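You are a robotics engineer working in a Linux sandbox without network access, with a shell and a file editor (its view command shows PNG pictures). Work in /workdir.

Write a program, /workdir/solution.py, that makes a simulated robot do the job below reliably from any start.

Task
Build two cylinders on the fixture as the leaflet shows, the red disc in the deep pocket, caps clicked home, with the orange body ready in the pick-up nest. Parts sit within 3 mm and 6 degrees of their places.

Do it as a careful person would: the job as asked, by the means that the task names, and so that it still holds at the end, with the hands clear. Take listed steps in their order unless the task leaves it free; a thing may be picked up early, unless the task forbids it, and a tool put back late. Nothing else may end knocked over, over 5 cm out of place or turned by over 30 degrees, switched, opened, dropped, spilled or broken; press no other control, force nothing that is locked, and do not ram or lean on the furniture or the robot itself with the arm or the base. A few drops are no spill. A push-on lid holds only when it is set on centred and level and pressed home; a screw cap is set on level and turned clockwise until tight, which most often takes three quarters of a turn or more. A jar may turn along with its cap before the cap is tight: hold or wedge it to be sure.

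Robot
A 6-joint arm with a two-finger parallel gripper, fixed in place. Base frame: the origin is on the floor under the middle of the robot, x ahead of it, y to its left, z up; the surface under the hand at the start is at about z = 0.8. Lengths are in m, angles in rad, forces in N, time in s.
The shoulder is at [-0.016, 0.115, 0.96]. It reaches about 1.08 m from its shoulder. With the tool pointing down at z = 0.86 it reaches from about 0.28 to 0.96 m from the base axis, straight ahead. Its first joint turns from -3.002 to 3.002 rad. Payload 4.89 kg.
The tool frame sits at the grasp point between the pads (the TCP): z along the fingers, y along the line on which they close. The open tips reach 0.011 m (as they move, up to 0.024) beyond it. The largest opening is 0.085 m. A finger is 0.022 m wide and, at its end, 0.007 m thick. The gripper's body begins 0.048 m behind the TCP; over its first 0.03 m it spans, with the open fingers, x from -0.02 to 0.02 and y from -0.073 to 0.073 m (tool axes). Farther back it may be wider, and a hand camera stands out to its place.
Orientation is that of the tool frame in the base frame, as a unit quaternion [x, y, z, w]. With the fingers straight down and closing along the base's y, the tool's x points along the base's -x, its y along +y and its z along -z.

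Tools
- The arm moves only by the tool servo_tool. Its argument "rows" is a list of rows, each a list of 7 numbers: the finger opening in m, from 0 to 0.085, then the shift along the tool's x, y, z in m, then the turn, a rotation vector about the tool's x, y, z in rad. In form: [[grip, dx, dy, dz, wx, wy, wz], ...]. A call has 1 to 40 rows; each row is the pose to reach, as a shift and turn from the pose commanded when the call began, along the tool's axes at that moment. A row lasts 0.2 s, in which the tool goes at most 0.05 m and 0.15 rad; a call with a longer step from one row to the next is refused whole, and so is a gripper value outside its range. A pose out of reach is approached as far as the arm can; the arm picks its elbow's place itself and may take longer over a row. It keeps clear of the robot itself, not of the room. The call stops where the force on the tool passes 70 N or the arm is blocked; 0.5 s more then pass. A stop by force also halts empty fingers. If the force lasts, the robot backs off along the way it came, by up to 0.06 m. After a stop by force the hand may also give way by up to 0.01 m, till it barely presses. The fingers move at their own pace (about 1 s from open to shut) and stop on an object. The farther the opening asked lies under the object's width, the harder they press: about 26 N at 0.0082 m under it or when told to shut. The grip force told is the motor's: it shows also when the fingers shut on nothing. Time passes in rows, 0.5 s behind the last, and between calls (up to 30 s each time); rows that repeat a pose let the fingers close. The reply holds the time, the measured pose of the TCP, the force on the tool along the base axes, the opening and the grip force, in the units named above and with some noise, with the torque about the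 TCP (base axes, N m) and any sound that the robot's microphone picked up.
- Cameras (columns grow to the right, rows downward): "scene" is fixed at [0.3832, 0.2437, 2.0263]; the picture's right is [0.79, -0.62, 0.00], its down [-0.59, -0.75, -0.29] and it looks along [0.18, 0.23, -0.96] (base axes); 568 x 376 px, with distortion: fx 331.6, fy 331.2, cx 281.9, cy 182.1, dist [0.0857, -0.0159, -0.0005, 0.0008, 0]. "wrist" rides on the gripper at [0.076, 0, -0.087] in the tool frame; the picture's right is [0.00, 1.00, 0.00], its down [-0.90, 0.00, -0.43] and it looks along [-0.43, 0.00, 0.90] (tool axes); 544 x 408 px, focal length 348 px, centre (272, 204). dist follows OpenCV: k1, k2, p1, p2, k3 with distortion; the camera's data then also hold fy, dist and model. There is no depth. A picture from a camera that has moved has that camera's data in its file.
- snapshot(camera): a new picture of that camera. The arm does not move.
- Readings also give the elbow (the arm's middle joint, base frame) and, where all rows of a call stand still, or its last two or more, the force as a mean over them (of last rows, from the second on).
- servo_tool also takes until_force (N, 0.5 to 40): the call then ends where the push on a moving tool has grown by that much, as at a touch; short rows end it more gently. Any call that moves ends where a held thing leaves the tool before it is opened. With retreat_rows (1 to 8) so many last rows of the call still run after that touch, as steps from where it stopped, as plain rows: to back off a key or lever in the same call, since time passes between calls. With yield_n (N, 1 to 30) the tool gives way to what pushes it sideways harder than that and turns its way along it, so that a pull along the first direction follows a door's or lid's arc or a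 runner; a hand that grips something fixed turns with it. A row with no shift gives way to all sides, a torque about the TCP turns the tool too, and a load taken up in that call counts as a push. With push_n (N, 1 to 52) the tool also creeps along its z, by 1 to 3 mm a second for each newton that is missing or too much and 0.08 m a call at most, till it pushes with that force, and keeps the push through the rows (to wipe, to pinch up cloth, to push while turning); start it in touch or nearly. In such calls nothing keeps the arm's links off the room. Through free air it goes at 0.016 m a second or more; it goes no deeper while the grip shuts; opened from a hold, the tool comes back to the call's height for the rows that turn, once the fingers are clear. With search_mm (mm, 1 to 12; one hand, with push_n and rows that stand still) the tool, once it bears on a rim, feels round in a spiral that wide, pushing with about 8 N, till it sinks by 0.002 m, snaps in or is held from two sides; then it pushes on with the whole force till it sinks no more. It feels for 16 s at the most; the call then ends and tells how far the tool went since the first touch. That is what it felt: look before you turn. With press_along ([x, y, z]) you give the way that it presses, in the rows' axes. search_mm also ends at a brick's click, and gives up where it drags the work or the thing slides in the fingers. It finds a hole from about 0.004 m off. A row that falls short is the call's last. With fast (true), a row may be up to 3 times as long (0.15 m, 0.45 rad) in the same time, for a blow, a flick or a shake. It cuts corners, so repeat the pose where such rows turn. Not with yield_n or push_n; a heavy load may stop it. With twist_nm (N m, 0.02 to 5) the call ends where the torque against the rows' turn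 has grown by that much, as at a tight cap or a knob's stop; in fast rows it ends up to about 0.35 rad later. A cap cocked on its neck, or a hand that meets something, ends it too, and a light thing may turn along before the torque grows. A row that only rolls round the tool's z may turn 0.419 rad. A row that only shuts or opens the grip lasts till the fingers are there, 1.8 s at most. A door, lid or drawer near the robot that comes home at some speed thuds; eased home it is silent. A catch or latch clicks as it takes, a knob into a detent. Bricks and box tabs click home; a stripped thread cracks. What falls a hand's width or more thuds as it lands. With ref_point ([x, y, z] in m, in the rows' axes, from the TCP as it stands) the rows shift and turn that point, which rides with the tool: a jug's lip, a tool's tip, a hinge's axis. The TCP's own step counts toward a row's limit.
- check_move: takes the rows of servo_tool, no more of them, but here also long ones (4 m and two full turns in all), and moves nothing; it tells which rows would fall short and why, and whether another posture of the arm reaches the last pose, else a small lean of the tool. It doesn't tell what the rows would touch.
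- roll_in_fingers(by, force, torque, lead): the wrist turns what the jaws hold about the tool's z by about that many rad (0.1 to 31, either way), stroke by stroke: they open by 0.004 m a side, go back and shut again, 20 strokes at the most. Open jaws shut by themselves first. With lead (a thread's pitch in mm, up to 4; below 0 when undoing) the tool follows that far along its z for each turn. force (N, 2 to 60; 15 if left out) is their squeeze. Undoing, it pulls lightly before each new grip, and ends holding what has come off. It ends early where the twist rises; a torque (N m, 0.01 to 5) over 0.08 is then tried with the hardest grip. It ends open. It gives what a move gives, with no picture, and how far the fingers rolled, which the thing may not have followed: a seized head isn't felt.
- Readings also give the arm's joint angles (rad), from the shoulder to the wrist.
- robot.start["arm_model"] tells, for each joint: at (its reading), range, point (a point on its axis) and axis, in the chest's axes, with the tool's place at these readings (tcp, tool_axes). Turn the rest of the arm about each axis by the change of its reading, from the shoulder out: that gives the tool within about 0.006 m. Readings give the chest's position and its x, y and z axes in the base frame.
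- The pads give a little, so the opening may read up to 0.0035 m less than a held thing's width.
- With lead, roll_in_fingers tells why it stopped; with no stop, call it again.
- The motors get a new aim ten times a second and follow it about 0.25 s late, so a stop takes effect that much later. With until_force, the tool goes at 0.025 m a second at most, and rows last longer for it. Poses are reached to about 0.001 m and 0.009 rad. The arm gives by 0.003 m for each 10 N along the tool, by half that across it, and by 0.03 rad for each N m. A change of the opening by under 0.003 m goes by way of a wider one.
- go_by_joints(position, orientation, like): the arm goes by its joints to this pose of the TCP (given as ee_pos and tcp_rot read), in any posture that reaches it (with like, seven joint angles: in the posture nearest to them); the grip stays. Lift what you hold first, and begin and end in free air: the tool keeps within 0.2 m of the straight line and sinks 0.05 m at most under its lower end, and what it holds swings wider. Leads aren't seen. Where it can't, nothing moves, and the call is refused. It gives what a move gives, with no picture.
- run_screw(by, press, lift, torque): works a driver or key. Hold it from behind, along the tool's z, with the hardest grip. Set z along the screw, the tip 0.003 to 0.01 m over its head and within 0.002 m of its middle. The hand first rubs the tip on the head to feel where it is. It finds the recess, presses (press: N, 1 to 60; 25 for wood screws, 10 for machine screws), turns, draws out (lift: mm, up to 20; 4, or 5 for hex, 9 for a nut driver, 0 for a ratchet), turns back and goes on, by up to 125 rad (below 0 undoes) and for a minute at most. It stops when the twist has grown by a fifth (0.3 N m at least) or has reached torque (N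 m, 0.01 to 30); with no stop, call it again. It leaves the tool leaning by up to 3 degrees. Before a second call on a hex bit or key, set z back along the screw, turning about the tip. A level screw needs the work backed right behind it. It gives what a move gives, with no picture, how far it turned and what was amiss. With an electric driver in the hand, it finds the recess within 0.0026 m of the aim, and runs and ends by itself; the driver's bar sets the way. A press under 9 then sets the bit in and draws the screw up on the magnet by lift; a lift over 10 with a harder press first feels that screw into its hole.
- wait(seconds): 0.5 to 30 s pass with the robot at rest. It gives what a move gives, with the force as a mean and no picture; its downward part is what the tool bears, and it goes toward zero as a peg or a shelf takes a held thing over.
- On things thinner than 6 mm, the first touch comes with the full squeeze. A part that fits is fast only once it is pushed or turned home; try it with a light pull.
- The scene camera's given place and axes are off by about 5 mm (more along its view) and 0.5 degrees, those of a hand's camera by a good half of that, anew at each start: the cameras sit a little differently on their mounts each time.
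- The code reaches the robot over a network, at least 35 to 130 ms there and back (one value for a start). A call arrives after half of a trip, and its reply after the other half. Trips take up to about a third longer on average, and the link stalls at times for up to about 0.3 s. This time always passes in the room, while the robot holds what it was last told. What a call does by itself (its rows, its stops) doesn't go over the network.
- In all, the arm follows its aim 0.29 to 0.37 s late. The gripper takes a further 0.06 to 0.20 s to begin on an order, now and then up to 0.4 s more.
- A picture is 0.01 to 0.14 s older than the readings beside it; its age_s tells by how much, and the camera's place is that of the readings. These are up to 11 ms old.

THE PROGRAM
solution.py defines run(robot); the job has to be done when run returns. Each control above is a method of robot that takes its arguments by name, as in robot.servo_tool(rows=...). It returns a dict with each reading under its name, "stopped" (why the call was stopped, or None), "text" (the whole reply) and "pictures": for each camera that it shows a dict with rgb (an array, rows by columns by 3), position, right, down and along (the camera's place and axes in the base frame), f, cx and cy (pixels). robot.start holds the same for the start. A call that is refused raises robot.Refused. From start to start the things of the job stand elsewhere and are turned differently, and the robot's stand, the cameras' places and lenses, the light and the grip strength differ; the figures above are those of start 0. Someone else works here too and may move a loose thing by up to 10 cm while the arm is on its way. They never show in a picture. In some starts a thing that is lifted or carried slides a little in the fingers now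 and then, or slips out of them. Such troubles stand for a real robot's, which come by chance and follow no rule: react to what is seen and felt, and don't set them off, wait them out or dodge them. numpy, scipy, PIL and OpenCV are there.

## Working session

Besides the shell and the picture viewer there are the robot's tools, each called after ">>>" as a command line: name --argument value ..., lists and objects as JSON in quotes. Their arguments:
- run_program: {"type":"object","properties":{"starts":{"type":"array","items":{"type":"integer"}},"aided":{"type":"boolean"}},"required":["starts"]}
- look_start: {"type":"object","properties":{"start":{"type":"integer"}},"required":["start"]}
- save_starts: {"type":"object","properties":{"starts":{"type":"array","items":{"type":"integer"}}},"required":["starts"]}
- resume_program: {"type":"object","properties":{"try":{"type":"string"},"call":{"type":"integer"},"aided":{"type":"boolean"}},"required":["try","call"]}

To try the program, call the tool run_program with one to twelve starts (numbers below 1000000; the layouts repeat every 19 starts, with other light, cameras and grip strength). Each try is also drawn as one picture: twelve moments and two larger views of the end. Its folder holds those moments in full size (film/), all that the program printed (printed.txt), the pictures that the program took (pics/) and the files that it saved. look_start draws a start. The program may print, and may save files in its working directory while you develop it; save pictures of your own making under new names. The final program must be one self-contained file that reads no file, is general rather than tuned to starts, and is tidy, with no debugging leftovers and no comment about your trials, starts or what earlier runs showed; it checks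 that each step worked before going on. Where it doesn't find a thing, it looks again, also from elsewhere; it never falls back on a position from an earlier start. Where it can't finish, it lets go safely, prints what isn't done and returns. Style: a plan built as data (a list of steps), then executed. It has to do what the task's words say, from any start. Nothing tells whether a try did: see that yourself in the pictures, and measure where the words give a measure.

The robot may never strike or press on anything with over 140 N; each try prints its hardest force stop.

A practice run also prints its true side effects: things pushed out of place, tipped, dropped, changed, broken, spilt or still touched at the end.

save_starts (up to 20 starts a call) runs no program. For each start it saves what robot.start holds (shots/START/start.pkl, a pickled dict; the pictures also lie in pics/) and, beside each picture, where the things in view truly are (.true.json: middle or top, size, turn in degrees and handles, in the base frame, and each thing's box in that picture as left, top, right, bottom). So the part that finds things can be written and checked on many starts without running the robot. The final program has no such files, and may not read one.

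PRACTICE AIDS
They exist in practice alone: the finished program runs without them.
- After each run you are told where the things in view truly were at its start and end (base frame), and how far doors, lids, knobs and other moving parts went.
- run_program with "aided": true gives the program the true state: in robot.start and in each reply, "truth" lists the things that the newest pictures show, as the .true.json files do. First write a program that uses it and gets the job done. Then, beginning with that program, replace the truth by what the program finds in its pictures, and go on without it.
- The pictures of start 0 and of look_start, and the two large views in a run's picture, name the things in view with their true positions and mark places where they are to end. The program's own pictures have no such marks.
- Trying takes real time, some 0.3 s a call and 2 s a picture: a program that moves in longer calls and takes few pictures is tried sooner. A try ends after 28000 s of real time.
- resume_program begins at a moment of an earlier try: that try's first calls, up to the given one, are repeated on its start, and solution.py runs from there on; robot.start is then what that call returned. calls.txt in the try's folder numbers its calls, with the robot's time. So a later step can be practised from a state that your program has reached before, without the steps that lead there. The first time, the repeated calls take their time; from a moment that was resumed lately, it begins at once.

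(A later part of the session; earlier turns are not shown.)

>>> run_program --starts '[1,3,7,12,14,16]' --aided true

```text
start 1: the program ran to its end; ended at 357 s after 233 calls; force stops 0; side effects: none; picture: runs/012_start1/film.png
truly, at the start (base frame, m): red disc part middle [0.753, 0.322, 0.839], turned -45.0 degrees; wide white piston middle [0.588, 0.217, 0.816], turned -45.0 degrees; green practice body middle [0.511, 0.294, 0.819], turned -45.0 degrees; narrow brass piston middle [0.703, 0.087, 0.816], turned -91.0 degrees; copper spring middle [0.754, 0.051, 0.813], turned -45.0 degrees; orange practice body middle [0.795, 0.01, 0.819], turned -45.0 degrees; yellow practice cap middle [0.629, 0.176, 0.811], turned -45.0 degrees; yellow practice cap middle [0.678, 0.127, 0.811], turned -45.0 degrees; upper coils middle [0.754, 0.051, 0.821], slid to 0.0 (shut 0.0, open 0.008); practice parts rail middle [0.653, 0.152, 0.803], turned -45.0 degrees
truly, at the end (base frame, m): red disc part middle [0.72, 0.356, 0.826], turned -46.0 degrees; green practice body middle [0.753, 0.322, 0.839], turned -38.0 degrees; orange practice body middle [0.644, 0.458, 0.842], turned -44.0 degrees; yellow practice cap middle [0.72, 0.356, 0.84], turned -46.0 degrees; yellow practice cap middle [0.753, 0.322, 0.853], turned -45.0 degrees; clamp knob middle [0.601, 0.594, 0.818], turned to 0.0 degrees (shut 0.0, open 180.0); slotted stop bar middle [0.571, 0.625, 0.806], slid to 0.0 (shut 0.0, open 0.04); practice parts rail middle [0.653, 0.152, 0.803], turned -45.0 degrees; spare end cap middle [0.338, 0.532, 0.807], turned -45.0 degrees; tray of spare parts middle [0.355, 0.585, 0.806], turned -45.0 degrees; spring feeder slide middle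 [0.88, 0.209, 0.826], slid to 0.0 (shut 0.0, open 0.066); height probe middle [0.417, 0.728, 0.897], slid to 0.0 (shut 0.0, open 0.064); spare end cap middle [0.302, 0.567, 0.807], turned -45.0 degrees; wide-bore cylinder body middle [0.974, 0.614, 0.812], turned -45.0 degrees; wide-bore cylinder body middle [0.325, 0.685, 0.815], turned -70.0 degrees; narrow-bore cylinder body middle [0.291, 0.65, 0.815], turned 3.0 degrees
truly, parts that move: upper coils slides from 0 (shut) to 8 (open) mm: 0 at the start, 0 to 2.6 on the way, 2.5 at the end; spring feeder slide slides from 0 (shut) to 66 (open) mm: 0 at the start, 0 to 0 on the way, 0 at the end; clamp knob turns from 0 (shut) to 180 (open) degrees: 0 at the start, 0 to 0 on the way, 0 at the end; cap pusher slides from 0 (shut) to 83 (open) mm: 0 at the start, 0 to 0 on the way, 0 at the end; slotted stop bar slides from 0 (shut) to 40 (open) mm: 0 at the start, 0 to 0 on the way, 0 at the end; height probe slides from 0 (shut) to 64 (open) mm: 0 at the start, 0 to 0 on the way, 0 at the end
3 190.1 875.7] F [-0.15, 0.06, 2.93] w 0.04 20.3  
    foot 850.1007365934672 top 852
204 lower 8.0 t 298.9 p [-48.9 190.8 873.8] F [-3.37, -1.1, 15.2] w 0.04 20.3  
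    foot 848.2008303345859
205 grip 47 t 301.5 p [-49.  190.7 874.1] F [0.19, 0.23, 0.3] w 0.0471 0.0  
206 go [-49.5 191.2 895.6] 0 t 303.4 p [-49.9 189.4 895.8] F [0.11, 0.0, 0.14] w 0.0471 0.0  
207 grip 0 t 305.3 p [-49.9 189.4 895.7] F [-0.01, -0.03, 0.21] w 0.0 17.4  
208 go [-49.5 191.2 886.6] 0 t 307.1 p [-50.  190.4 887.8] F [0.18, 0.43, -0.01] w 0.0 17.1  
209 lower 16.0 t 311.6 p [-49.5 190.6 881.1] F [-4.0, -1.18, 19.27] w 0.0 11.1  ['heard: snap']
    pressed tips at 857.4505771037216 top 852
210 go [-49.5 191.2 930. ] 0 t 313.8 p [-50.1 189.2 930. ] F [-0.06, -0.22, 0.25] w 0.0478 0.0  
    placed [('green pr', [-49.0, 191.0, 839.0], 0), ('narrow b', [-49.0, 191.0, 838.0], 0), ('yellow p', [-49.0, 191.0, 853.0], 0)]
===== orange practice body
212 go [197.3 -67.2 930. ] -45 t 317.4 p [198.5 -68.1 929.1] F [-0.11, -0.39, -0.02] w 0.0507 0.0  
216 go [200.8   0.  840.5] -45 t 322.2 p [199.8  -1.4 841.5] F [0.1, 0.1, 0.07] w 0.0507 0.0  
219 trim [1.55, 0.71, 0.77, 0.67] tilt 0.47 t 326.2 p [201.2   0.4 840.1] F [-0.16, -0.11, 0.05] w 0.0507 0.1  
221 grip 0 t 328.1 p [201.2   0.4 840.2] F [-0.03, -0.06, 0.04] w 0.0398 20.8  
    in hand [-0.1  0.4 20.2]
223 go [200.8   0.  898.2] -45 t 330.3 p [200.6  -0.9 897.9] F [-0.43, 0.24, -0.13] w 0.0398 20.8  
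    in hand lifted 8 [-0.6 -0.3 20.9] 0
225 carried t 336.0 p [-220.1  207.1  916.5] F [0.18, 0.01, -0.22] w 0.0398 20.4  
    in hand above 8 [-0.2  0.1 20.5] 0
227 go [-220.8  208.   873.5] -45 t 339.2 p [-221.1  208.   873.9] F [-0.06, 0.24, -0.22] w 0.0398 20.6  
227 trim [0.32] tilt 0.47 t 339.2 p [-221.1  208.   873.9] F [-0.06, 0.24, -0.22] w 0.0398 20.6  
    in hand entry 8 [-0.5  0.2 20.9] 0
229 lower 11.7 t 341.1 p [-220.8  207.9  871.9] F [0.4, -0.1, 0.5] w 0.0398 20.7 stopped in row 6: the force on the tool changed by as much a 
    foot 838.7051944174287 end 829
230 search t 353.0 p [-222.5  209.6  867.6] F [1.04, 0.2, 7.36] w 0.0398 20.2 stopped in row 5: it sank and bears again, or is held from t ['the tool went since the first touch: [0.0, 0.0021, -0.0041]']
    foot 834.4068011725943
231 grip 47 t 354.7 p [-222.5  209.5  867.5] F [0.34, 0.13, 0.1] w 0.0469 0.0  
232 go [-220.7  207.9  930. ] -45 t 357.1 p [-220.   207.4  929.8] F [-0.32, 0.22, -0.15] w 0.0469 0.1  
    placed [('orange p', [-223.0, 210.0, 842.0], 0)]

start 3: the program ran to its end; ended at 243 s after 159 calls; force stops 0; side effects: none; picture: runs/012_start3/film.png
truly, at the start (base frame, m): red disc part middle [0.789, 0.428, 0.839], turned -45.0 degrees; wide white piston middle [0.63, 0.317, 0.816], turned -45.0 degrees; copper spring middle [0.595, 0.353, 0.813], turned -45.0 degrees; green practice body middle [0.554, 0.394, 0.819], turned -45.0 degrees; narrow brass piston middle [0.762, 0.186, 0.816], turned -45.0 degrees; copper spring middle [0.797, 0.15, 0.813], turned -45.0 degrees; orange practice body middle [0.838, 0.109, 0.819], turned -45.0 degrees; yellow practice cap middle [0.671, 0.276, 0.811], turned -45.0 degrees; yellow practice cap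 middle [0.721, 0.227, 0.811], turned -45.0 degrees; upper coils middle [0.595, 0.353, 0.821], slid to 0.0 (shut 0.0, open 0.008); practice parts rail middle [0.696, 0.252, 0.803], turned -45.0 degrees; spare end cap middle [0.373, 0.638, 0.807], turned -45.0 degrees; coil spring middle [0.415, 0.663, 0.809], turned 121.0 degrees; spare end cap middle [0.338, 0.673, 0.807], turned -45.0 degrees; tray of spare parts middle [0.391, 0.691, 0.806], turned -45.0 degrees
truly, at the end (base frame, m): red disc part middle [0.796, 0.148, 0.839], turned -41.0 degrees; green practice body middle [0.789, 0.428, 0.839], turned -45.0 degrees; narrow brass piston middle [0.705, 0.379, 0.806], turned 86.0 degrees; orange practice body middle [0.838, 0.109, 0.819], turned -45.0 degrees; yellow practice cap middle [0.756, 0.462, 0.818], turned -45.0 degrees; yellow practice cap middle [0.721, 0.227, 0.811], turned -45.0 degrees; upper coils middle [0.924, 0.307, 0.929], slid to 0.0 (shut 0.0, open 0.008); spring feeder slide middle [0.915, 0.315, 0.826], slid to 0.0 (shut 0.0, open 0.066); upper coils middle [0.595, 0.353, 0.821], slid to 0.0 (shut 0.0, open 0.008); practice parts rail middle [0.696, 0.252, 0.803], turned -45.0 degrees; slotted stop bar middle [0.606, 0.731, 0.806], slid to 0.0 (shut 0.0, open 0.04); cap pusher middle [1.152, 0.33, 0.849], slid to 0.0 (shut 0.0, open 0.083); wide-bore cylinder body middle [1.01, 0.72, 0.812], turned -45.0 degrees
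truly, parts that move: upper coils slides from 0 (shut) to 8 (open) mm: 0 at the start, 0 to 7.5 on the way, 0 at the end; spring feeder slide slides from 0 (shut) to 66 (open) mm: 0 at the start, 0 to 0 on the way, 0 at the end; cap pusher slides from 0 (shut) to 83 (open) mm: 0 at the start, 0 to 0 on the way, 0 at the end; slotted stop bar slides from 0 (shut) to 40 (open) mm: 0 at the start, 0 to 0 on the way, 0 at the end; height probe slides from 0 (shut) to 64 (open) mm: 0 at the start, 0 to 0 on the way, 0 at the end
.9] F [-0.12, 0.06, 0.15] w 0.04 42.7  
    in hand [-0.1  0.4 15.9]
130 go [-201.2    0.4  893.9] 0 t 202.8 p [-200.9    0.5  892.1] F [-0.09, 0.01, -0.08] w 0.04 42.2  
    in hand lifted 4 [ 0.3 -0.1 16.1] 0
132 carried t 206.8 p [-59.6 190.8 908.7] F [0.31, -0.05, 0.0] w 0.04 42.5  
    in hand above 4 [ 0.1  0.4 16.7] 0
134 go [-59.2 190.9 860.9] 0 t 210.2 p [-59.4 191.5 859.1] F [0.22, -0.08, -0.15] w 0.04 42.4  
135 trim [0.65, 0.49] tilt 0.00 t 211.4 p [-58.8 191.2 858.3] F [-0.31, -0.07, -0.34] w 0.04 42.3  
    in hand entry 4 [-0.5  0.1 16.3] 0
137 lower 4.4 t 213.3 p [-59.3 190.2 855.8] F [0.0, 0.5, 0.1] w 0.04 43.4 stopped in row 6: the force on the tool changed by as much a 
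    foot 826.9 end 825
138 grip 47 t 215.2 p [-59.3 190.1 855.7] F [-0.19, -0.16, 0.15] w 0.0474 0.1  
139 go [-59.  190.9 930. ] 0 t 217.4 p [-58.6 191.  930.2] F [-0.42, 0.14, -0.05] w 0.0474 0.0  
    placed [('green pr', [-59.0, 191.0, 839.0], 0)]
===== narrow brass piston
141 go [138.  -49.6 930. ] 0 t 220.6 p [138.5 -49.7 930.4] F [-0.02, -0.55, -0.02] w 0.0239 0.1  
145 go [ 93.    0.4 842. ] 0 t 225.3 p [ 93.7   0.6 841.7] F [0.2, 0.08, -0.02] w 0.0239 0.1  
148 trim [0.76, 0.76, 0.92, 1.3] tilt 0.00 t 229.1 p [ 94.   -0.5 842. ] F [-0.15, 0.19, 0.26] w 0.0239 0.1  
150 grip 0 t 231.0 p [ 93.9  -0.4 842. ] F [-0.08, 0.0, 0.05] w 0.0078 43.9  
    in hand [ 0.9 -0.6 25. ]
152 go [ 93.    0.4 900. ] 0 t 233.2 p [ 94.3   0.6 900.3] F [-0.08, -0.03, -0.08] w 0.0078 44.0  
    in hand lifted 5 [ 0.6  0.4 25.3] 1
154 LOST t 236.8 p [-61.  187.8 917.2] F [0.38, 0.46, 1.5] w 0.0001 35.3 stopped in row 16: the held thing left the tool; the command 
155 go [ -61.   187.8 1000. ] 0 t 238.7 p [ -61.   188.  1000.6] F [-0.1, 0.02, 0.35] w 0.0847 0.1  
    red disc part [143.9  -2.5 839. ] 0
    wide white piston [144.6  -3.2 838. ] 0
    green practice body [-59.  190.6 839. ] 0
    narrow brass piston [-83.8  96.5 806. ] 104
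    orange practice body [201.2  -0.4 819. ] 0
    yellow practice cap [-106.4  191.3  818. ] 0
    yellow practice cap [ 35.    0.4 811. ] 0
    red disc part [143.9  -2.5 839. ] 0
    copper spring [-143.2    0.4  813. ] 0
    green practice body [-59.  190.6 839. ] 0
    narrow brass piston [-83.8  96.5 806. ] 104
    orange practice body [201.2  -0.4 819. ] 0
    yellow practice cap [-106.4  191.3  818. ] 0
    yellow practice cap [ 35.    0.4 811. ] 0
158 go [ -61.   187.8 1000. ] 90 t 242.7 p [-60.5 187.9 999.4] F [0.13, 0.05, -0.07] w 0.0847 0.1

start 7: the program ran to its end; ended at 505 s after 306 calls; force stops 0; side effects: none; picture: runs/012_start7/film.png
truly, at the start (base frame, m): red disc part middle [0.789, 0.499, 0.839], turned -45.0 degrees; wide white piston middle [0.623, 0.394, 0.816], turned -45.0 degrees; copper spring middle [0.588, 0.429, 0.813], turned -45.0 degrees; green practice body middle [0.547, 0.47, 0.819], turned -45.0 degrees; narrow brass piston middle [0.766, 0.254, 0.816], turned 126.0 degrees; copper spring middle [0.79, 0.227, 0.813], turned -45.0 degrees; orange practice body middle [0.831, 0.186, 0.819], turned -45.0 degrees; yellow practice cap middle [0.664, 0.353, 0.811], turned -45.0 degrees; yellow practice cap middle [0.713, 0.303, 0.811], turned -45.0 degrees
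truly, at the end (base frame, m): red disc part middle [0.756, 0.534, 0.826], turned -53.0 degrees; green practice body middle [0.762, 0.483, 0.842], turned -54.0 degrees; narrow brass piston middle [0.802, 0.497, 0.836], turned 113.0 degrees; copper spring middle [0.808, 0.15, 0.808], turned 59.0 degrees; orange practice body middle [0.841, 0.191, 0.819], turned -33.0 degrees; yellow practice cap middle [0.756, 0.534, 0.84], turned -46.0 degrees; yellow practice cap middle [0.808, 0.495, 0.846], turned -70.0 degrees; upper coils middle [0.924, 0.377, 0.929], slid to 0.0 (shut 0.0, open 0.008); practice parts rail middle [0.689, 0.328, 0.803], turned -45.0 degrees; spring feeder slide middle [0.915, 0.386, 0.826], slid to 0.0 (shut 0.0, open 0.066); end cap middle [1.078, 0.478, 0.936], turned -45.0 degrees; wide-bore cylinder body middle [1.01, 0.791, 0.812], turned -45.0 degrees; wide plastic piston middle [1.083, 0.679, 0.835], turned -45.0 degrees; wide plastic piston middle [1.101, 0.661, 0.835], turned -45.0 degrees; spare end cap middle [0.373, 0.709, 0.807], turned -45.0 degrees; narrow aluminium piston middle [1.103, 0.699, 0.835], turned -45.0 degrees
truly, parts that move: upper coils slides from 0 (shut) to 8 (open) mm: 0 at the start, 0 to 5.8 on the way, 0 at the end; spring feeder slide slides from 0 (shut) to 66 (open) mm: 0 at the start, 0 to 0 on the way, 0 at the end; height probe slides from 0 (shut) to 64 (open) mm: 0 at the start, 0 to 0 on the way, 0 at the end
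e on the tool changed by as much a 
275 trim [32.33, 13.76, 4.51, 1.59] tilt 0.51 t 460.6 p [203.6   8.4 853. ] F [0.43, -1.1, 2.98] w 0.0501 0.6  
MOVED late [203.64675298   9.89949494 819.        ] [206.47518011  14.14213562 825.        ] {'name': 'orange practice body', 'centre': [0.845, 0.192, 0.825], 'size': [0.04, 0.04, 0.025], 'yaw': -38.0, 'tilt': 18, 'foot_top_z': [0.804, 0.845]}
277 go [203.6   9.9 930. ] -45 t 462.7 p [196.1  -4.  929.9] F [-0.33, -0.14, 0.2] w 0.0495 0.1  
278 go [202.9 -53.  930. ] -45 t 464.6 p [187.3 -67.1 931. ] F [-0.4, -0.35, -0.15] w 0.0495 0.0  
MOVED [206.47518011  14.14213562 825.        ] [204.35385976  10.60660172 819.        ] {'name': 'orange practice body', 'centre': [0.841, 0.191, 0.819], 'size': [0.04, 0.04, 0.025], 'yaw': -35.0, 'tilt': 0, 'foot_top_z': [0.807, 0.832]}
280 go [200.8 -56.6 930. ] -45 t 466.2 p [185.  -69.3 930.8] F [-0.05, 0.31, -0.21] w 0.0495 0.1  
284 go [204.4  10.6 840.5] -45 t 470.5 p [195.5  -3.3 853.3] F [-0.7, 0.0, 0.7] w 0.0495 0.1 stopped in row 4: the force on the tool changed by as much a 
287 trim [16.69, 6.42, 3.6, 1.51] tilt 0.62 t 474.4 p [204.4   9.2 853.1] F [0.81, -0.87, 3.08] w 0.0498 0.2  
MOVED late [204.35385976  10.60660172 819.        ] [207.88939367  15.55634919 825.        ] {'name': 'orange practice body', 'centre': [0.847, 0.192, 0.825], 'size': [0.04, 0.04, 0.025], 'yaw': -36.0, 'tilt': 21, 'foot_top_z': [0.804, 0.847]}
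289 go [204.4  10.6 930. ] -45 t 476.5 p [198.4   4.9 929.9] F [-0.27, 0.12, 0.42] w 0.0497 0.0  
290 grip 0 t 478.7 p [198.3   5.  929.9] F [-0.06, -0.05, 0.07] w 0.0 34.0  
    in hand [  0.1   9.6 110.8]
292 go [207.9  15.6 987.7] -45 t 481.0 p [203.6   8.5 985.1] F [0.01, -0.22, -0.08] w 0.0 34.1  
    in hand lifted 8 [  0.6   4.  166.1] 0
294 carried t 484.9 p [ -48.4  180.6 1007.7] F [-0.1, -0.2, -0.7] w 0.0 34.3  
    in hand above 8 [-292.6   89.4  186.4] 0
296 go [-220.2  207.5  963. ] -45 t 488.1 p [-46.5 179.4 965.9] F [0.08, -0.11, -0.02] w 0.0 34.0  
301 trim [174.75, 71.42, 29.39, 12.09, 5.32, 1.92] tilt 0.72 t 495.6 p [-216.9  207.7  966.8] F [-0.01, 0.12, -0.27] w 0.0 34.7  
    in hand entry 8 [-420.2  202.7  143.3] 0
303 lower 15.1 t 500.1 p [-218.8  208.4  952.6] F [0.06, -0.11, 0.13] w 0.0 34.5  
    foot 829.9035079081574 end 829
304 grip 47 t 502.2 p [-218.8  208.4  952.7] F [-0.11, 0.07, -0.09] w 0.047 0.0  
305 go [-221.4  208.6  930. ] -45 t 504.8 p [-135.3  194.   932.5] F [0.03, -0.14, -0.01] w 0.047 0.1  
    placed []

start 12: the program ran to its end; ended at 142 s after 93 calls; force stops 0; side effects: none; picture: runs/012_start12/film.png
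truly, at the start (base frame, m): red disc part middle [0.754, 0.392, 0.839], turned -44.0 degrees; wide white piston middle [0.574, 0.29, 0.816], turned -153.0 degrees; copper spring middle [0.552, 0.323, 0.813], turned -45.0 degrees; green practice body middle [0.511, 0.364, 0.819], turned -45.0 degrees; narrow brass piston middle [0.739, 0.158, 0.816], turned -5.0 degrees; copper spring middle [0.754, 0.121, 0.813], turned -45.0 degrees; orange practice body middle [0.795, 0.08, 0.819], turned -45.0 degrees; yellow practice cap middle [0.629, 0.247, 0.811], turned -45.0 degrees; yellow practice cap middle [0.678, 0.197, 0.811], turned -45.0 degrees; upper coils middle [0.552, 0.323, 0.821], slid to 0.0 (shut 0.0, open 0.008); upper coils middle [0.379, 0.627, 0.817], slid to 0.0 (shut 0.0, open 0.008); coil spring middle [0.379, 0.627, 0.809], turned 121.0 degrees; spare end cap middle [0.338, 0.602, 0.807], turned -45.0 degrees; upper coils middle [0.366, 0.648, 0.817], slid to 0.0 (shut 0.0, open 0.008); coil spring middle [0.366, 0.648, 0.809], turned -128.0 degrees; narrow aluminium piston middle [0.409, 0.675, 0.812], turned -45.0 degrees
truly, at the end (base frame, m): red disc part middle [0.755, 0.121, 0.839], turned -42.0 degrees; wide white piston middle [0.755, 0.121, 0.838], turned -150.0 degrees; copper spring middle [0.552, 0.323, 0.813], turned -45.0 degrees; green practice body middle [0.511, 0.364, 0.819], turned -45.0 degrees; narrow brass piston middle [0.739, 0.158, 0.816], turned -5.0 degrees; orange practice body middle [0.795, 0.08, 0.819], turned -45.0 degrees; yellow practice cap middle [0.629, 0.247, 0.811], turned -45.0 degrees; yellow practice cap middle [0.678, 0.197, 0.811], turned -45.0 degrees; upper coils middle [0.888, 0.271, 0.929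], slid to 0.0 (shut 0.0, open 0.008); practice parts rail middle [0.653, 0.222, 0.803], turned -45.0 degrees; spring feeder slide middle [0.88, 0.28, 0.826], slid to 0.0 (shut 0.0, open 0.066); cap pusher middle [1.116, 0.295, 0.849], slid to 0.0 (shut 0.0, open 0.083)
truly, parts that move: upper coils slides from 0 (shut) to 8 (open) mm: 0 at the start, 0 to 7.8 on the way, 0 at the end; spring feeder slide slides from 0 (shut) to 66 (open) mm: 0 at the start, 0 to 0 on the way, 0 at the end; clamp knob turns from 0 (shut) to 180 (open) degrees: 0 at the start, 0 to 0 on the way, 0 at the end; cap pusher slides from 0 (shut) to 83 (open) mm: 0 at the start, 0 to 0 on the way, 0 at the end; slotted stop bar slides from 0 (shut) to 40 (open) mm: 0 at the start, 0 to 0 on the way, 0 at the end; height probe slides from 0 (shut) to 64 (open) mm: 0 at the start, 0 to 0 on the way, 0 at the end
7] w 0.0082 31.3 stopped in row 5: it sank and bears again, or is held from t ['the tool went since the first touch: [-0.0012, 0.0007, -0.0106]']
    foot 824.1016148737015
67 grip 15 t 109.1 p [-97.9 192.1 859.5] F [-0.12, -0.11, 0.1] w 0.0124 0.0  
68 go [-96.4 191.9 930. ] 0 t 111.5 p [-96.5 192.5 930.3] F [0.15, -0.3, -0.39] w 0.0124 0.0  
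    placed [('red disc', [-96.0, 192.0, 897.0], 0), ('wide whi', [-96.0, 192.0, 896.0], 0)]
70 go [-41.4 191.9 915. ] 0 t 113.3 p [-42.  193.3 917.5] F [0.13, -0.11, -0.36] w 0.0124 0.0  
===== copper spring
72 go [-97.8 -50.  930. ] 0 t 116.4 p [-93.1 -49.7 929.7] F [-0.36, -0.52, -0.08] w 0.0289 0.0  
MOVED hover [-142.8355698   -0.         813.       ] [142.8355698   0.        813.       ] {'name': 'copper spring', 'centre': [0.754, 0.121, 0.813], 'size': [0.016, 0.016, 0.012], 'yaw': -45.0, 'tilt': 0, 'foot_top_z': [0.807, 0.818]}
76 go [-142.8   -0.   930. ] 0 t 120.6 p [-140.1    0.1  927.8] F [-0.29, -0.03, 0.02] w 0.0289 0.1  
77 go [187.8 -50.  930. ] 0 t 123.9 p [192.6 -44.5 931.2] F [0.13, -0.38, -0.21] w 0.0289 0.0  
81 go [142.8   0.  839.1] 0 t 128.0 p [146.    5.7 862.8] F [-0.3, 0.1, 4.7] w 0.0283 0.0 stopped in row 3: the force on the tool changed by as much a 
84 trim [6.65, 3.36, 1.31, 0.69] tilt 0.58 t 132.0 p [143.3   0.1 862.9] F [0.73, 0.41, 4.21] w 0.0286 0.0  
86 grip 0 t 134.3 p [142.8   0.1 863.5] F [-0.5, 0.21, 5.47] w 0.0 22.1  
    in hand [ 1.1 -0.9 50.5]
88 LOST t 135.7 p [143.   -0.3 881. ] F [-0.1, 1.1, 0.9] w 0.0 26.1 stopped in row 3: the held thing left the tool; the commande 
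89 go [ 143.    -0.3 1000. ] 0 t 137.8 p [ 144.7   -0.9 1000.4] F [-0.4, 0.19, 0.17] w 0.0854 0.0  
    red disc part [143.5   0.7 839. ] 0
    wide white piston [143.5   0.7 838. ] 0
    copper spring [-142.8   -0.   813. ] 0
    green practice body [-200.8   -0.   819. ] 0
    narrow brass piston [106.1  15.6 816. ] 0
    orange practice body [200.8   0.  819. ] 0
    yellow practice cap [-34.6   0.7 811. ] 0
    yellow practice cap [ 35.4   0.  811. ] 0
    red disc part [143.5   0.7 839. ] 0
    wide white piston [143.5   0.7 838. ] 0
    copper spring [-142.8   -0.   813. ] 0
    green practice body [-200.8   -0.   819. ] 0
    narrow brass piston [106.1  15.6 816. ] 0
    orange practice body [200.8   0.  819. ] 0
    yellow practice cap [-34.6   0.7 811. ] 0
    yellow practice cap [ 35.4   0.  811. ] 0
92 go [ 143.    -0.3 1000. ] 90 t 142.1 p [142.8  -0.3 999.8] F [0.16, -0.02, 0.19] w 0.0854 0.1

start 14: the program ran to its end; ended at 300 s after 208 calls; force stops 0; side effects: none; picture: runs/012_start14/film.png
truly, at the start (base frame, m): red disc part middle [0.718, 0.428, 0.839], turned -45.0 degrees; wide white piston middle [0.552, 0.323, 0.816], turned -45.0 degrees; green practice body middle [0.476, 0.4, 0.819], turned -45.0 degrees; narrow brass piston middle [0.694, 0.188, 0.816], turned 179.0 degrees; copper spring middle [0.719, 0.157, 0.813], turned -45.0 degrees; orange practice body middle [0.76, 0.116, 0.819], turned -45.0 degrees; yellow practice cap middle [0.593, 0.282, 0.811], turned -45.0 degrees; yellow practice cap middle [0.637, 0.24, 0.811], turned -70.0 degrees
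truly, at the end (base frame, m): red disc part middle [0.684, 0.462, 0.826], turned -45.0 degrees; green practice body middle [0.718, 0.428, 0.839], turned -45.0 degrees; narrow brass piston middle [0.719, 0.428, 0.838], turned 167.0 degrees; copper spring middle [0.718, 0.428, 0.838], turned -45.0 degrees; orange practice body middle [0.76, 0.116, 0.819], turned -45.0 degrees; yellow practice cap middle [0.684, 0.462, 0.84], turned -45.0 degrees; yellow practice cap middle [0.666, 0.379, 0.839], turned -75.0 degrees; upper coils middle [0.718, 0.428, 0.846], slid to 0.0 (shut 0.0, open 0.008); upper coils middle [0.853, 0.307, 0.929], slid to 0.0 (shut 0.0, open 0.008); practice parts rail middle [0.618, 0.258, 0.803], turned -45.0 degrees; spring feeder slide middle [0.844, 0.315, 0.826], slid to 0.0 (shut 0.0, open 0.066); end cap middle [1.007, 0.408, 0.936], turned -45.0 degrees
truly, parts that move: upper coils slides from 0 (shut) to 8 (open) mm: 0 at the start, 0 to 2.5 on the way, 0 at the end; spring feeder slide slides from 0 (shut) to 66 (open) mm: 0 at the start, 0 to 0 on the way, 0 at the end; cap pusher slides from 0 (shut) to 83 (open) mm: 0 at the start, 0 to 0 on the way, 0 at the end; height probe slides from 0 (shut) to 64 (open) mm: 0 at the start, 0 to 0 on the way, 0 at the end
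n hand [-0.2  0.2 27. ]
181 go [142.8   0.  898. ] 0 t 263.8 p [142.4   0.1 898.5] F [-0.02, -0.07, 0.06] w 0.0159 26.0  
    in hand lifted 6 [-0.4 -0.2 27.5] 0
183 carried t 268.1 p [-49.6 191.  915.6] F [0.33, -0.13, 0.31] w 0.0159 26.0  
    in hand above 6 [-0.  -0.1 26.6] 0
185 go [-49.6 191.2 883. ] 0 t 270.8 p [-49.5 191.1 883. ] F [-0.05, 0.06, 0.0] w 0.0159 26.4  
185 trim [0.25] tilt 0.11 t 270.8 p [-49.5 191.1 883. ] F [-0.05, 0.06, 0.0] w 0.0159 26.4  
    in hand entry 6 [ 0.1 -0.2 27. ] 0
187 lower 5.0 t 273.0 p [-49.7 191.1 877.9] F [-0.31, 0.29, -0.02] w 0.0159 26.1  
    foot 844.8998573761605 end 845
188 grip 23 t 274.6 p [-49.7 191.1 877.9] F [-0.14, -0.01, -0.08] w 0.023 0.0  
189 go [-49.5 191.2 930. ] 0 t 276.7 p [-49.6 191.  929.5] F [-0.09, -0.04, 0.18] w 0.023 0.0  
    placed [('green pr', [-49.0, 191.0, 839.0], 0), ('narrow b', [-49.0, 192.0, 838.0], 0), ('copper s', [-49.0, 191.0, 838.0], 0)]
191 go [  5.5 191.2 915. ] 0 t 278.5 p [  4.7 191.1 914.4] F [0.3, -0.11, -0.03] w 0.023 0.0  
===== yellow practice cap
193 go [ 71.2 -49.3 930. ] 0 t 281.5 p [ 71.2 -49.9 930.9] F [-0.44, -0.43, 0.21] w 0.0505 0.0  
197 go [ 26.2   0.7 834. ] 0 t 286.6 p [ 25.8   0.9 834.3] F [-0.02, -0.24, 0.17] w 0.0505 0.0  
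197 trim [0.39] tilt 0.11 t 286.6 p [ 25.8   0.9 834.3] F [-0.02, -0.24, 0.17] w 0.0505 0.0  
199 grip 0 t 289.0 p [ 25.8   0.9 834.3] F [0.13, 0.1, 0.12] w 0.0395 25.5  
    in hand [-0.3 -0.2 22.3]
201 go [ 26.2   0.7 892.3] 0 t 291.3 p [ 26.    0.5 892.3] F [0.3, -0.01, -0.1] w 0.0395 25.5  
    in hand lifted 7 [-0.2  0.2 22.3] 2
203 LOST t 294.1 p [-58.8 146.8 900.3] F [0.0, 0.6, -1.0] w 0.0 16.1 stopped in row 11: the held thing left the tool; the command 
204 go [ -58.8  146.8 1000. ] 0 t 296.0 p [-59.6 145.9 999.7] F [-0.18, -0.08, 0.4] w 0.0849 0.1  
    red disc part [-97.6 190.9 826. ] 0
    green practice body [-49.5 190.9 839. ] 0
    orange practice body [200.8   0.  819. ] 0
    yellow practice cap [-97.6 190.9 840. ] 0
    yellow practice cap [-51.6 119.5 839. ] 0
    red disc part [-97.6 190.9 826. ] 0
    wide white piston [-96.9 191.6 825. ] 0
    green practice body [-49.5 190.9 839. ] 0
    narrow brass piston [-48.8 191.6 838. ] 0
    copper spring [-49.5 190.9 838. ] 0
    orange practice body [200.8   0.  819. ] 0
    yellow practice cap [-97.6 190.9 840. ] 0
    yellow practice cap [-51.6 119.5 839. ] 0
207 go [ -58.8  146.8 1000. ] 90 t 300.1 p [ -58.8  145.5 1000.5] F [-0.07, 0.13, -0.13] w 0.0849 0.0

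start 16: the program ran to its end; ended at 345 s after 242 calls; force stops 0; side effects: none; picture: runs/012_start16/film.png
truly, at the start (base frame, m): red disc part middle [0.683, 0.463, 0.839], turned -44.0 degrees; wide white piston middle [0.513, 0.363, 0.816], turned -45.0 degrees; copper spring middle [0.478, 0.398, 0.813], turned -45.0 degrees; green practice body middle [0.437, 0.439, 0.819], turned -45.0 degrees; narrow brass piston middle [0.644, 0.231, 0.816], turned -45.0 degrees; copper spring middle [0.679, 0.195, 0.813], turned -45.0 degrees; orange practice body middle [0.72, 0.154, 0.819], turned -45.0 degrees; yellow practice cap middle [0.554, 0.322, 0.811], turned -45.0 degrees; yellow practice cap middle [0.603, 0.272, 0.811], turned -45.0 degrees; spare end cap middle [0.267, 0.673, 0.807], turned -45.0 degrees; upper coils middle [0.309, 0.698, 0.817], slid to 0.0 (shut 0.0, open 0.008); spare end cap middle [0.232, 0.709, 0.807], turned -45.0 degrees; coil spring middle [0.309, 0.698, 0.809], turned 121.0 degrees; upper coils middle [0.295, 0.719, 0.817], slid to 0.0 (shut 0.0, open 0.008); upper coils middle [0.276, 0.735, 0.817], slid to 0.0 (shut 0.0, open 0.008); coil spring middle [0.295, 0.719, 0.809], turned -128.0 degrees
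truly, at the end (base frame, m): red disc part middle [0.695, 0.211, 0.824], turned -45.0 degrees; green practice body middle [0.684, 0.464, 0.839], turned -45.0 degrees; copper spring middle [0.676, 0.19, 0.813], turned -46.0 degrees; orange practice body middle [0.574, 0.597, 0.842], turned -46.0 degrees; yellow practice cap middle [0.649, 0.498, 0.818], turned -51.0 degrees; yellow practice cap middle [0.684, 0.464, 0.853], turned -45.0 degrees; practice parts rail middle [0.578, 0.297, 0.803], turned -45.0 degrees; spare end cap middle [0.267, 0.673, 0.807], turned -45.0 degrees; tray of spare parts middle [0.285, 0.726, 0.806], turned -45.0 degrees; wide plastic piston middle [0.301, 0.779, 0.812], turned -45.0 degrees; upper coils middle [0.818, 0.342, 0.929], slid to 0.0 (shut 0.0, open 0.008); spring feeder slide middle [0.809, 0.35, 0.826], slid to 0.0 (shut 0.0, open 0.066); spare end cap middle [0.232, 0.709, 0.807], turned -45.0 degrees; wide-bore cylinder body middle [0.904, 0.755, 0.812], turned -45.0 degrees; wide-bore cylinder body middle [0.254, 0.827, 0.815], turned -70.0 degrees; wide plastic piston middle [0.977, 0.643, 0.835], turned -45.0 degrees
truly, parts that move: upper coils slides from 0 (shut) to 8 (open) mm: 0 at the start, 0 to 7.8 on the way, 0 at the end; spring feeder slide slides from 0 (shut) to 66 (open) mm: 0 at the start, 0 to 0 on the way, 0 at the end; clamp knob turns from 0 (shut) to 180 (open) degrees: 0 at the start, 0 to 0 on the way, 0 at the end; cap pusher slides from 0 (shut) to 83 (open) mm: 0 at the start, 0 to 0 on the way, 0 at the end; height probe slides from 0 (shut) to 64 (open) mm: 0 at the start, 0 to 0 on the way, 0 at the end
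-0.56, 12.43] w 0.0397 25.6  ['heard: snap']
    foot 847.7011250123063
213 grip 47 t 297.7 p [-44.3 191.9 873.2] F [0.15, 0.04, 0.25] w 0.0467 0.0  
214 go [-43.8 191.9 895.6] 0 t 299.4 p [-43.2 192.  894.8] F [-0.12, -0.02, 0.52] w 0.0467 0.0  
215 grip 0 t 301.4 p [-43.2 192.  894.8] F [-0.13, 0.18, -0.08] w 0.0 21.2  
216 go [-43.8 191.9 886.6] 0 t 303.1 p [-43.3 191.9 885.3] F [-0.17, -0.06, 0.09] w 0.0 20.9  
217 lower 16.0 t 307.3 p [-43.2 192.8 881.3] F [-7.05, -3.08, 22.4] w 0.0 16.0 stopped in row 19: the force on the tool changed by as much  
    pressed tips at 857.6505771037215 top 852
218 go [-43.8 191.9 930. ] 0 t 309.4 p [-43.2 192.4 929.3] F [0.02, -0.16, 0.02] w 0.0469 0.1  
    placed [('green pr', [-44.0, 193.0, 839.0], 0), ('narrow b', [-44.0, 192.0, 838.0], 0), ('yellow p', [-44.0, 193.0, 853.0], 0)]
===== orange practice body
220 go [197.3 -67.9 930. ] -45 t 312.9 p [196.3 -67.6 928.6] F [-0.05, -0.55, 0.1] w 0.0505 0.1  
224 go [200.8  -0.7 840.5] -45 t 317.5 p [201.    0.  839.8] F [-0.35, 0.19, 0.23] w 0.0505 0.1  
227 trim [0.9, 0.64, 0.64, 0.77] tilt 0.57 t 321.3 p [199.9  -1.1 840. ] F [-0.16, -0.35, -0.08] w 0.0505 0.1  
229 grip 0 t 323.0 p [199.9  -1.1 840.1] F [-0.06, 0.02, 0.11] w 0.0394 25.4  
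    in hand [-0.4 -0.3 21.1]
231 go [200.8  -0.7 898.1] -45 t 325.2 p [200.4  -1.  897.3] F [-0.42, -0.25, 0.06] w 0.0394 25.5  
    in hand lifted 8 [-0.1 -0.7 23.3] 0
233 carried t 330.7 p [-215.2  209.7  913. ] F [0.09, 0.09, -0.34] w 0.0394 25.8  
    in hand above 8 [-1.   0.3 23. ] 1
235 go [-215.3  208.9  873.4] -45 t 333.5 p [-215.   210.4  874. ] F [-1.38, -0.42, 4.83] w 0.0394 25.0 stopped in row 7: the force on the tool changed by as much a 
236 trim [1.65, 0.21] tilt 0.16 t 334.8 p [-215.4  209.   873.9] F [-0.39, 0.12, 0.35] w 0.0394 25.9  
    in hand entry 8 [-0.6 -0.1 22.9] 1
238 lower 11.8 t 336.1 p [-215.5  209.   873.9] F [0.7, 0.1, -0.6] w 0.0394 25.7 stopped in row 3: the force on the tool changed by as much a 
    foot 840.7923115046175 end 829
239 search t 341.3 p [-215.3  209.5  865.4] F [-1.01, 0.38, 6.36] w 0.0394 26.0 stopped in row 5: it sank and bears again, or is held from t ['the tool went since the first touch: [0.0005, 0.0004, -0.0083]']
    foot 832.2921499672372
240 grip 47 t 342.7 p [-215.3  209.5  865.4] F [-0.11, -0.04, 0.36] w 0.0468 0.0  
241 go [-215.   208.6  930. ] -45 t 345.0 p [-214.4  208.9  930.2] F [-0.14, 0.05, 0.35] w 0.0468 0.0  
    placed [('orange p', [-216.0, 209.0, 842.0], 0)]
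```

```bash
cd /workdir; ls -la runs/01[2-7]*/log.pkl
```

```text
-rw-r--r-- 1 agent agent 28830082 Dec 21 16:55 runs/012_start1/log.pkl
-rw-r--r-- 1 agent agent 12307188 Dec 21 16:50 runs/012_start12/log.pkl
-rw-r--r-- 1 agent agent 22533336 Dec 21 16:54 runs/012_start14/log.pkl
-rw-r--r-- 1 agent agent 29682447 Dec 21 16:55 runs/012_start16/log.pkl
-rw-r--r-- 1 agent agent 20584181 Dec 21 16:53 runs/012_start3/log.pkl
-rw-r--r-- 1 agent agent 29957718 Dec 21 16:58 runs/012_start7/log.pkl
```

```bash
cd /workdir && for s in 3 12 16; do echo "=== $s"; awk '/wide white piston$/,/copper spring$/' runs/012_start$s/printed.txt | cut -c1-190 | tail -17 | head -13; done; echo "=== 7"; awk '/===== yellow/,/narrow brass piston$/' runs/012_start7/printed.txt | cut -c1-170 | sed -n 8,42p
```

```text
=== 3
    in hand [-0.1  0.8 24.4]
53 go [-93.   -0.4 899.4] 0 t 78.3 p [-93.1  -0.3 898.6] F [-0.09, 0.05, 0.17] w 0.0082 43.6  
    in hand lifted 1 [-0.1 -0.  24.6] 2
55 carried t 81.5 p [-107.3  191.4  915.7] F [-0.12, 0.35, 0.03] w 0.0082 43.7  
    in hand above 1 [-0.1  0.6 24.7] 2
57 go [-106.8  190.9  871.4] 0 t 84.6 p [-106.6  190.   870.8] F [-0.12, -0.15, 0.06] w 0.0082 43.6  
58 trim [0.96, 0.48] tilt 0.11 t 85.9 p [-107.1  191.3  870.9] F [-0.05, 0.28, 0.11] w 0.0082 43.7  
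    in hand entry 1 [ 0.   0.8 24.9] 1
60 lower 7.5 t 87.7 p [-107.1  191.5  869.2] F [-0.2, 0.1, 0.3] w 0.0082 44.3 stopped in row 6: the force on the tool changed by as much a 
    foot 834.8014243164873 end 829
61 search t 105.8 p [-106.2  192.8  859.2] F [-2.11, 0.42, 7.61] w 0.0082 43.7  ['the tool went since the first touch: [0.0003, 0.0009, 0.0]']
    foot 824.8014254534552
62 grip 15 t 107.7 p [-106.2  192.6  859.2] F [-0.43, -0.25, 0.02] w 0.016 0.2  
=== 12
    in hand [ 0.   0.3 25.4]
54 go [-103.9   -7.8  900.4] 0 t 87.3 p [-103.1   -6.5  900.8] F [0.0, -0.21, 0.05] w 0.0082 31.6  
    in hand lifted 1 [-0.2  0.3 25.8] 0
56 carried t 90.8 p [-101.1  192.3  915.9] F [0.15, 0.32, 0.06] w 0.0082 31.5  
    in hand above 1 [-0.4  0.1 25.9] 0
58 go [-96.2 191.9 872.4] 0 t 94.0 p [-98.1 191.7 871.5] F [-0.03, 0.01, -0.02] w 0.0082 31.4  
63 trim [1.52, 1.3, 0.77, 0.77, 0.74, 0.74] tilt 0.65 t 100.7 p [-96.9 191.4 871.4] F [0.15, -0.18, -0.02] w 0.0082 31.9  
    in hand entry 1 [ 0.2  0.3 25.4] 0
65 lower 7.0 t 102.6 p [-96.3 192.3 870.2] F [-0.2, 0.9, 0.3] w 0.0082 31.7 stopped in row 6: the force on the tool changed by as much a 
    foot 834.801615623012 end 829
66 search t 107.6 p [-97.9 192.1 859.5] F [-0.1, 0.14, 6.27] w 0.0082 31.3 stopped in row 5: it sank and bears again, or is held from t ['the tool went since the first touch: [-0.0012, 0.000
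    foot 824.1016148737015
67 grip 15 t 109.1 p [-97.9 192.1 859.5] F [-0.12, -0.11, 0.1] w 0.0124 0.0  
=== 16
    in hand [ 0.4  0.7 24.8]
54 go [-93.3   0.7 899.8] 0 t 79.4 p [-93.1   1.2 898.8] F [-0.1, -0.09, 0.0] w 0.008 25.3  
    in hand lifted 1 [ 1.   0.2 24.8] 2
56 carried t 82.5 p [-92.1 191.3 916.8] F [0.09, 0.33, 0.32] w 0.008 25.9  
    in hand above 1 [-0.   0.2 24.8] 2
58 go [-91.  191.9 871.8] 0 t 85.7 p [-90.7 192.3 872.2] F [0.18, -0.02, -0.17] w 0.008 26.0  
63 trim [0.54, 0.54, 0.54, 0.76, 0.77, 0.64] tilt 0.23 t 91.9 p [-90.6 192.3 872.2] F [-0.29, 0.03, -0.19] w 0.008 25.7  
    in hand entry 1 [ 0.7  0.  25.2] 2
65 lower 8.4 t 93.8 p [-90.6 192.4 869.3] F [0.5, -0.4, 0.5] w 0.008 26.0 stopped in row 6: the force on the tool changed by as much a 
    foot 834.5010619867594 end 829
66 search t 97.6 p [-90.9 191.4 859.4] F [-0.87, 0.31, 5.71] w 0.008 26.0 stopped in row 5: it sank and bears again, or is held from t ['the tool went since the first touch: [-0.0006, -0.000
    foot 824.6029949577036
67 grip 15 t 99.1 p [-91.  191.4 859.4] F [-0.37, 0.6, 0.49] w 0.0145 0.1  
=== 7
    in hand lifted 3 [ 0.5  0.2 21. ] 1
117 carried t 198.1 p [-86.1 191.3 908.4] F [0.06, 0.33, 0.24] w 0.0398 43.5  
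    in hand above 3 [ 0.7  0.2 21.4] 1
119 go [-97.8 191.9 869.2] 0 t 201.1 p [-89.  193.3 868.1] F [0.13, 0.03, -0.05] w 0.0398 43.1  
124 trim [8.72, 4.57, 1.15, 0.59, 1.24, 0.41] tilt 0.51 t 207.8 p [-97.4 192.3 869.5] F [0.07, -0.1, -0.13] w 0.0398 43.8  
    in hand entry 3 [ 0.8  0.7 21.5] 1
126 lower 9.0 t 211.2 p [-97.6 192.2 862.8] F [-0.72, -0.58, 3.81] w 0.0398 44.1  
    foot 836.5997020806133 top 839
127 lower 8.0 t 214.1 p [-97.7 192.5 861.2] F [-3.42, -3.2, 16.34] w 0.0398 43.6  ['heard: snap']
    foot 834.9996725223608
128 grip 47 t 216.7 p [-97.7 192.4 861.3] F [0.02, -0.16, 0.27] w 0.0476 0.1  
129 go [-97.8 191.9 882.6] 0 t 218.6 p [-91.1 192.  882.3] F [-0.44, 0.07, 0.16] w 0.0476 0.0  
130 grip 0 t 220.6 p [-91.1 192.  882.3] F [0.03, 0.05, -0.09] w 0.0 33.3  
131 go [-97.8 191.9 873.6] 0 t 222.3 p [-92.4 192.3 873.9] F [-0.16, 0.04, -0.24] w 0.0 32.8  
132 lower 16.0 t 226.8 p [-93.3 193.2 868.1] F [-3.58, -1.97, 17.49] w 0.0 33.4  
    pressed tips at 844.4505771037216 top 839
133 go [-97.8 191.9 930. ] 0 t 229.2 p [-92.9 194.2 930.6] F [0.05, -0.19, 0.06] w 0.0473 0.2  
    placed [('red disc', [-98.0, 193.0, 826.0], 0), ('wide whi', [-98.0, 193.0, 825.0], 0), ('yellow p', [-98.0, 193.0, 840.0], 0)]
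===== green practice body
135 go [-155.8  -50.   930. ] 0 t 232.3 p [-169.9  -44.8  929.2] F [-0.79, -0.38, 0.09] w 0.0501 0.1  
139 go [-200.8    0.   837.5] 0 t 236.5 p [-211.6   10.3  852.7] F [-0.9, 0.4, 0.5] w 0.0501 0.5 stopped in row 4: the force on the tool changed by as much a 
142 trim [14.92, 7.16, 2.78, 0.67] tilt 0.26 t 240.5 p [-201.4    0.   852.3] F [0.09, 0.14, -0.05] w 0.0501 0.0  
144 grip 0 t 243.2 p [-201.5    0.2  852.3] F [0.09, -0.01, 0.72] w 0.0083 44.0  
    in hand [  0.1 -15.1  33.3]
146 go [-200.8    0.   910.3] 0 t 245.5 p [-206.8    4.5  908.7] F [0.28, -0.03, -0.17] w 0.0083 43.6  
    in hand lifted 4 [  0.5 -15.2  32.7] 0
148 carried t 249.6 p [-38.7 183.1 924.7] F [0.41, 0.31, 0.31] w 0.0083 43.8  
    in hand above 4 [  0.1 -15.6  32.7] 1
150 go [-51.1 191.9 877.3] 0 t 253.1 p [-40.9 182.7 875.5] F [0.01, -0.03, 0.06] w 0.0083 43.6  
154 trim [13.61, 6.37, 2.48, 0.91, 0.33] tilt 0.26 t 258.4 p [-50.6 191.8 875.9] F [0.18, -0.05, 0.0] w 0.0083 43.8  
    in hand entry 4 [  0.4 -15.2  32.9] 0
156 lower 5.6 t 259.8 p [-50.9 191.8 875.6] F [-0.2, 0.2, -0.1] w 0.0083 43.6 stopped in row 3: the force on the tool changed by as much a 
    foot 830.3000225617675 end 825
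157 search t 277.1 p [-52.8 193.3 875.3] F [0.0, -0.2, 7.76] w 0.0083 43.9  ['the tool went since the first touch: [-0.0003, 0.0023, -0.0001]']
    foot 830.0006564156198
```

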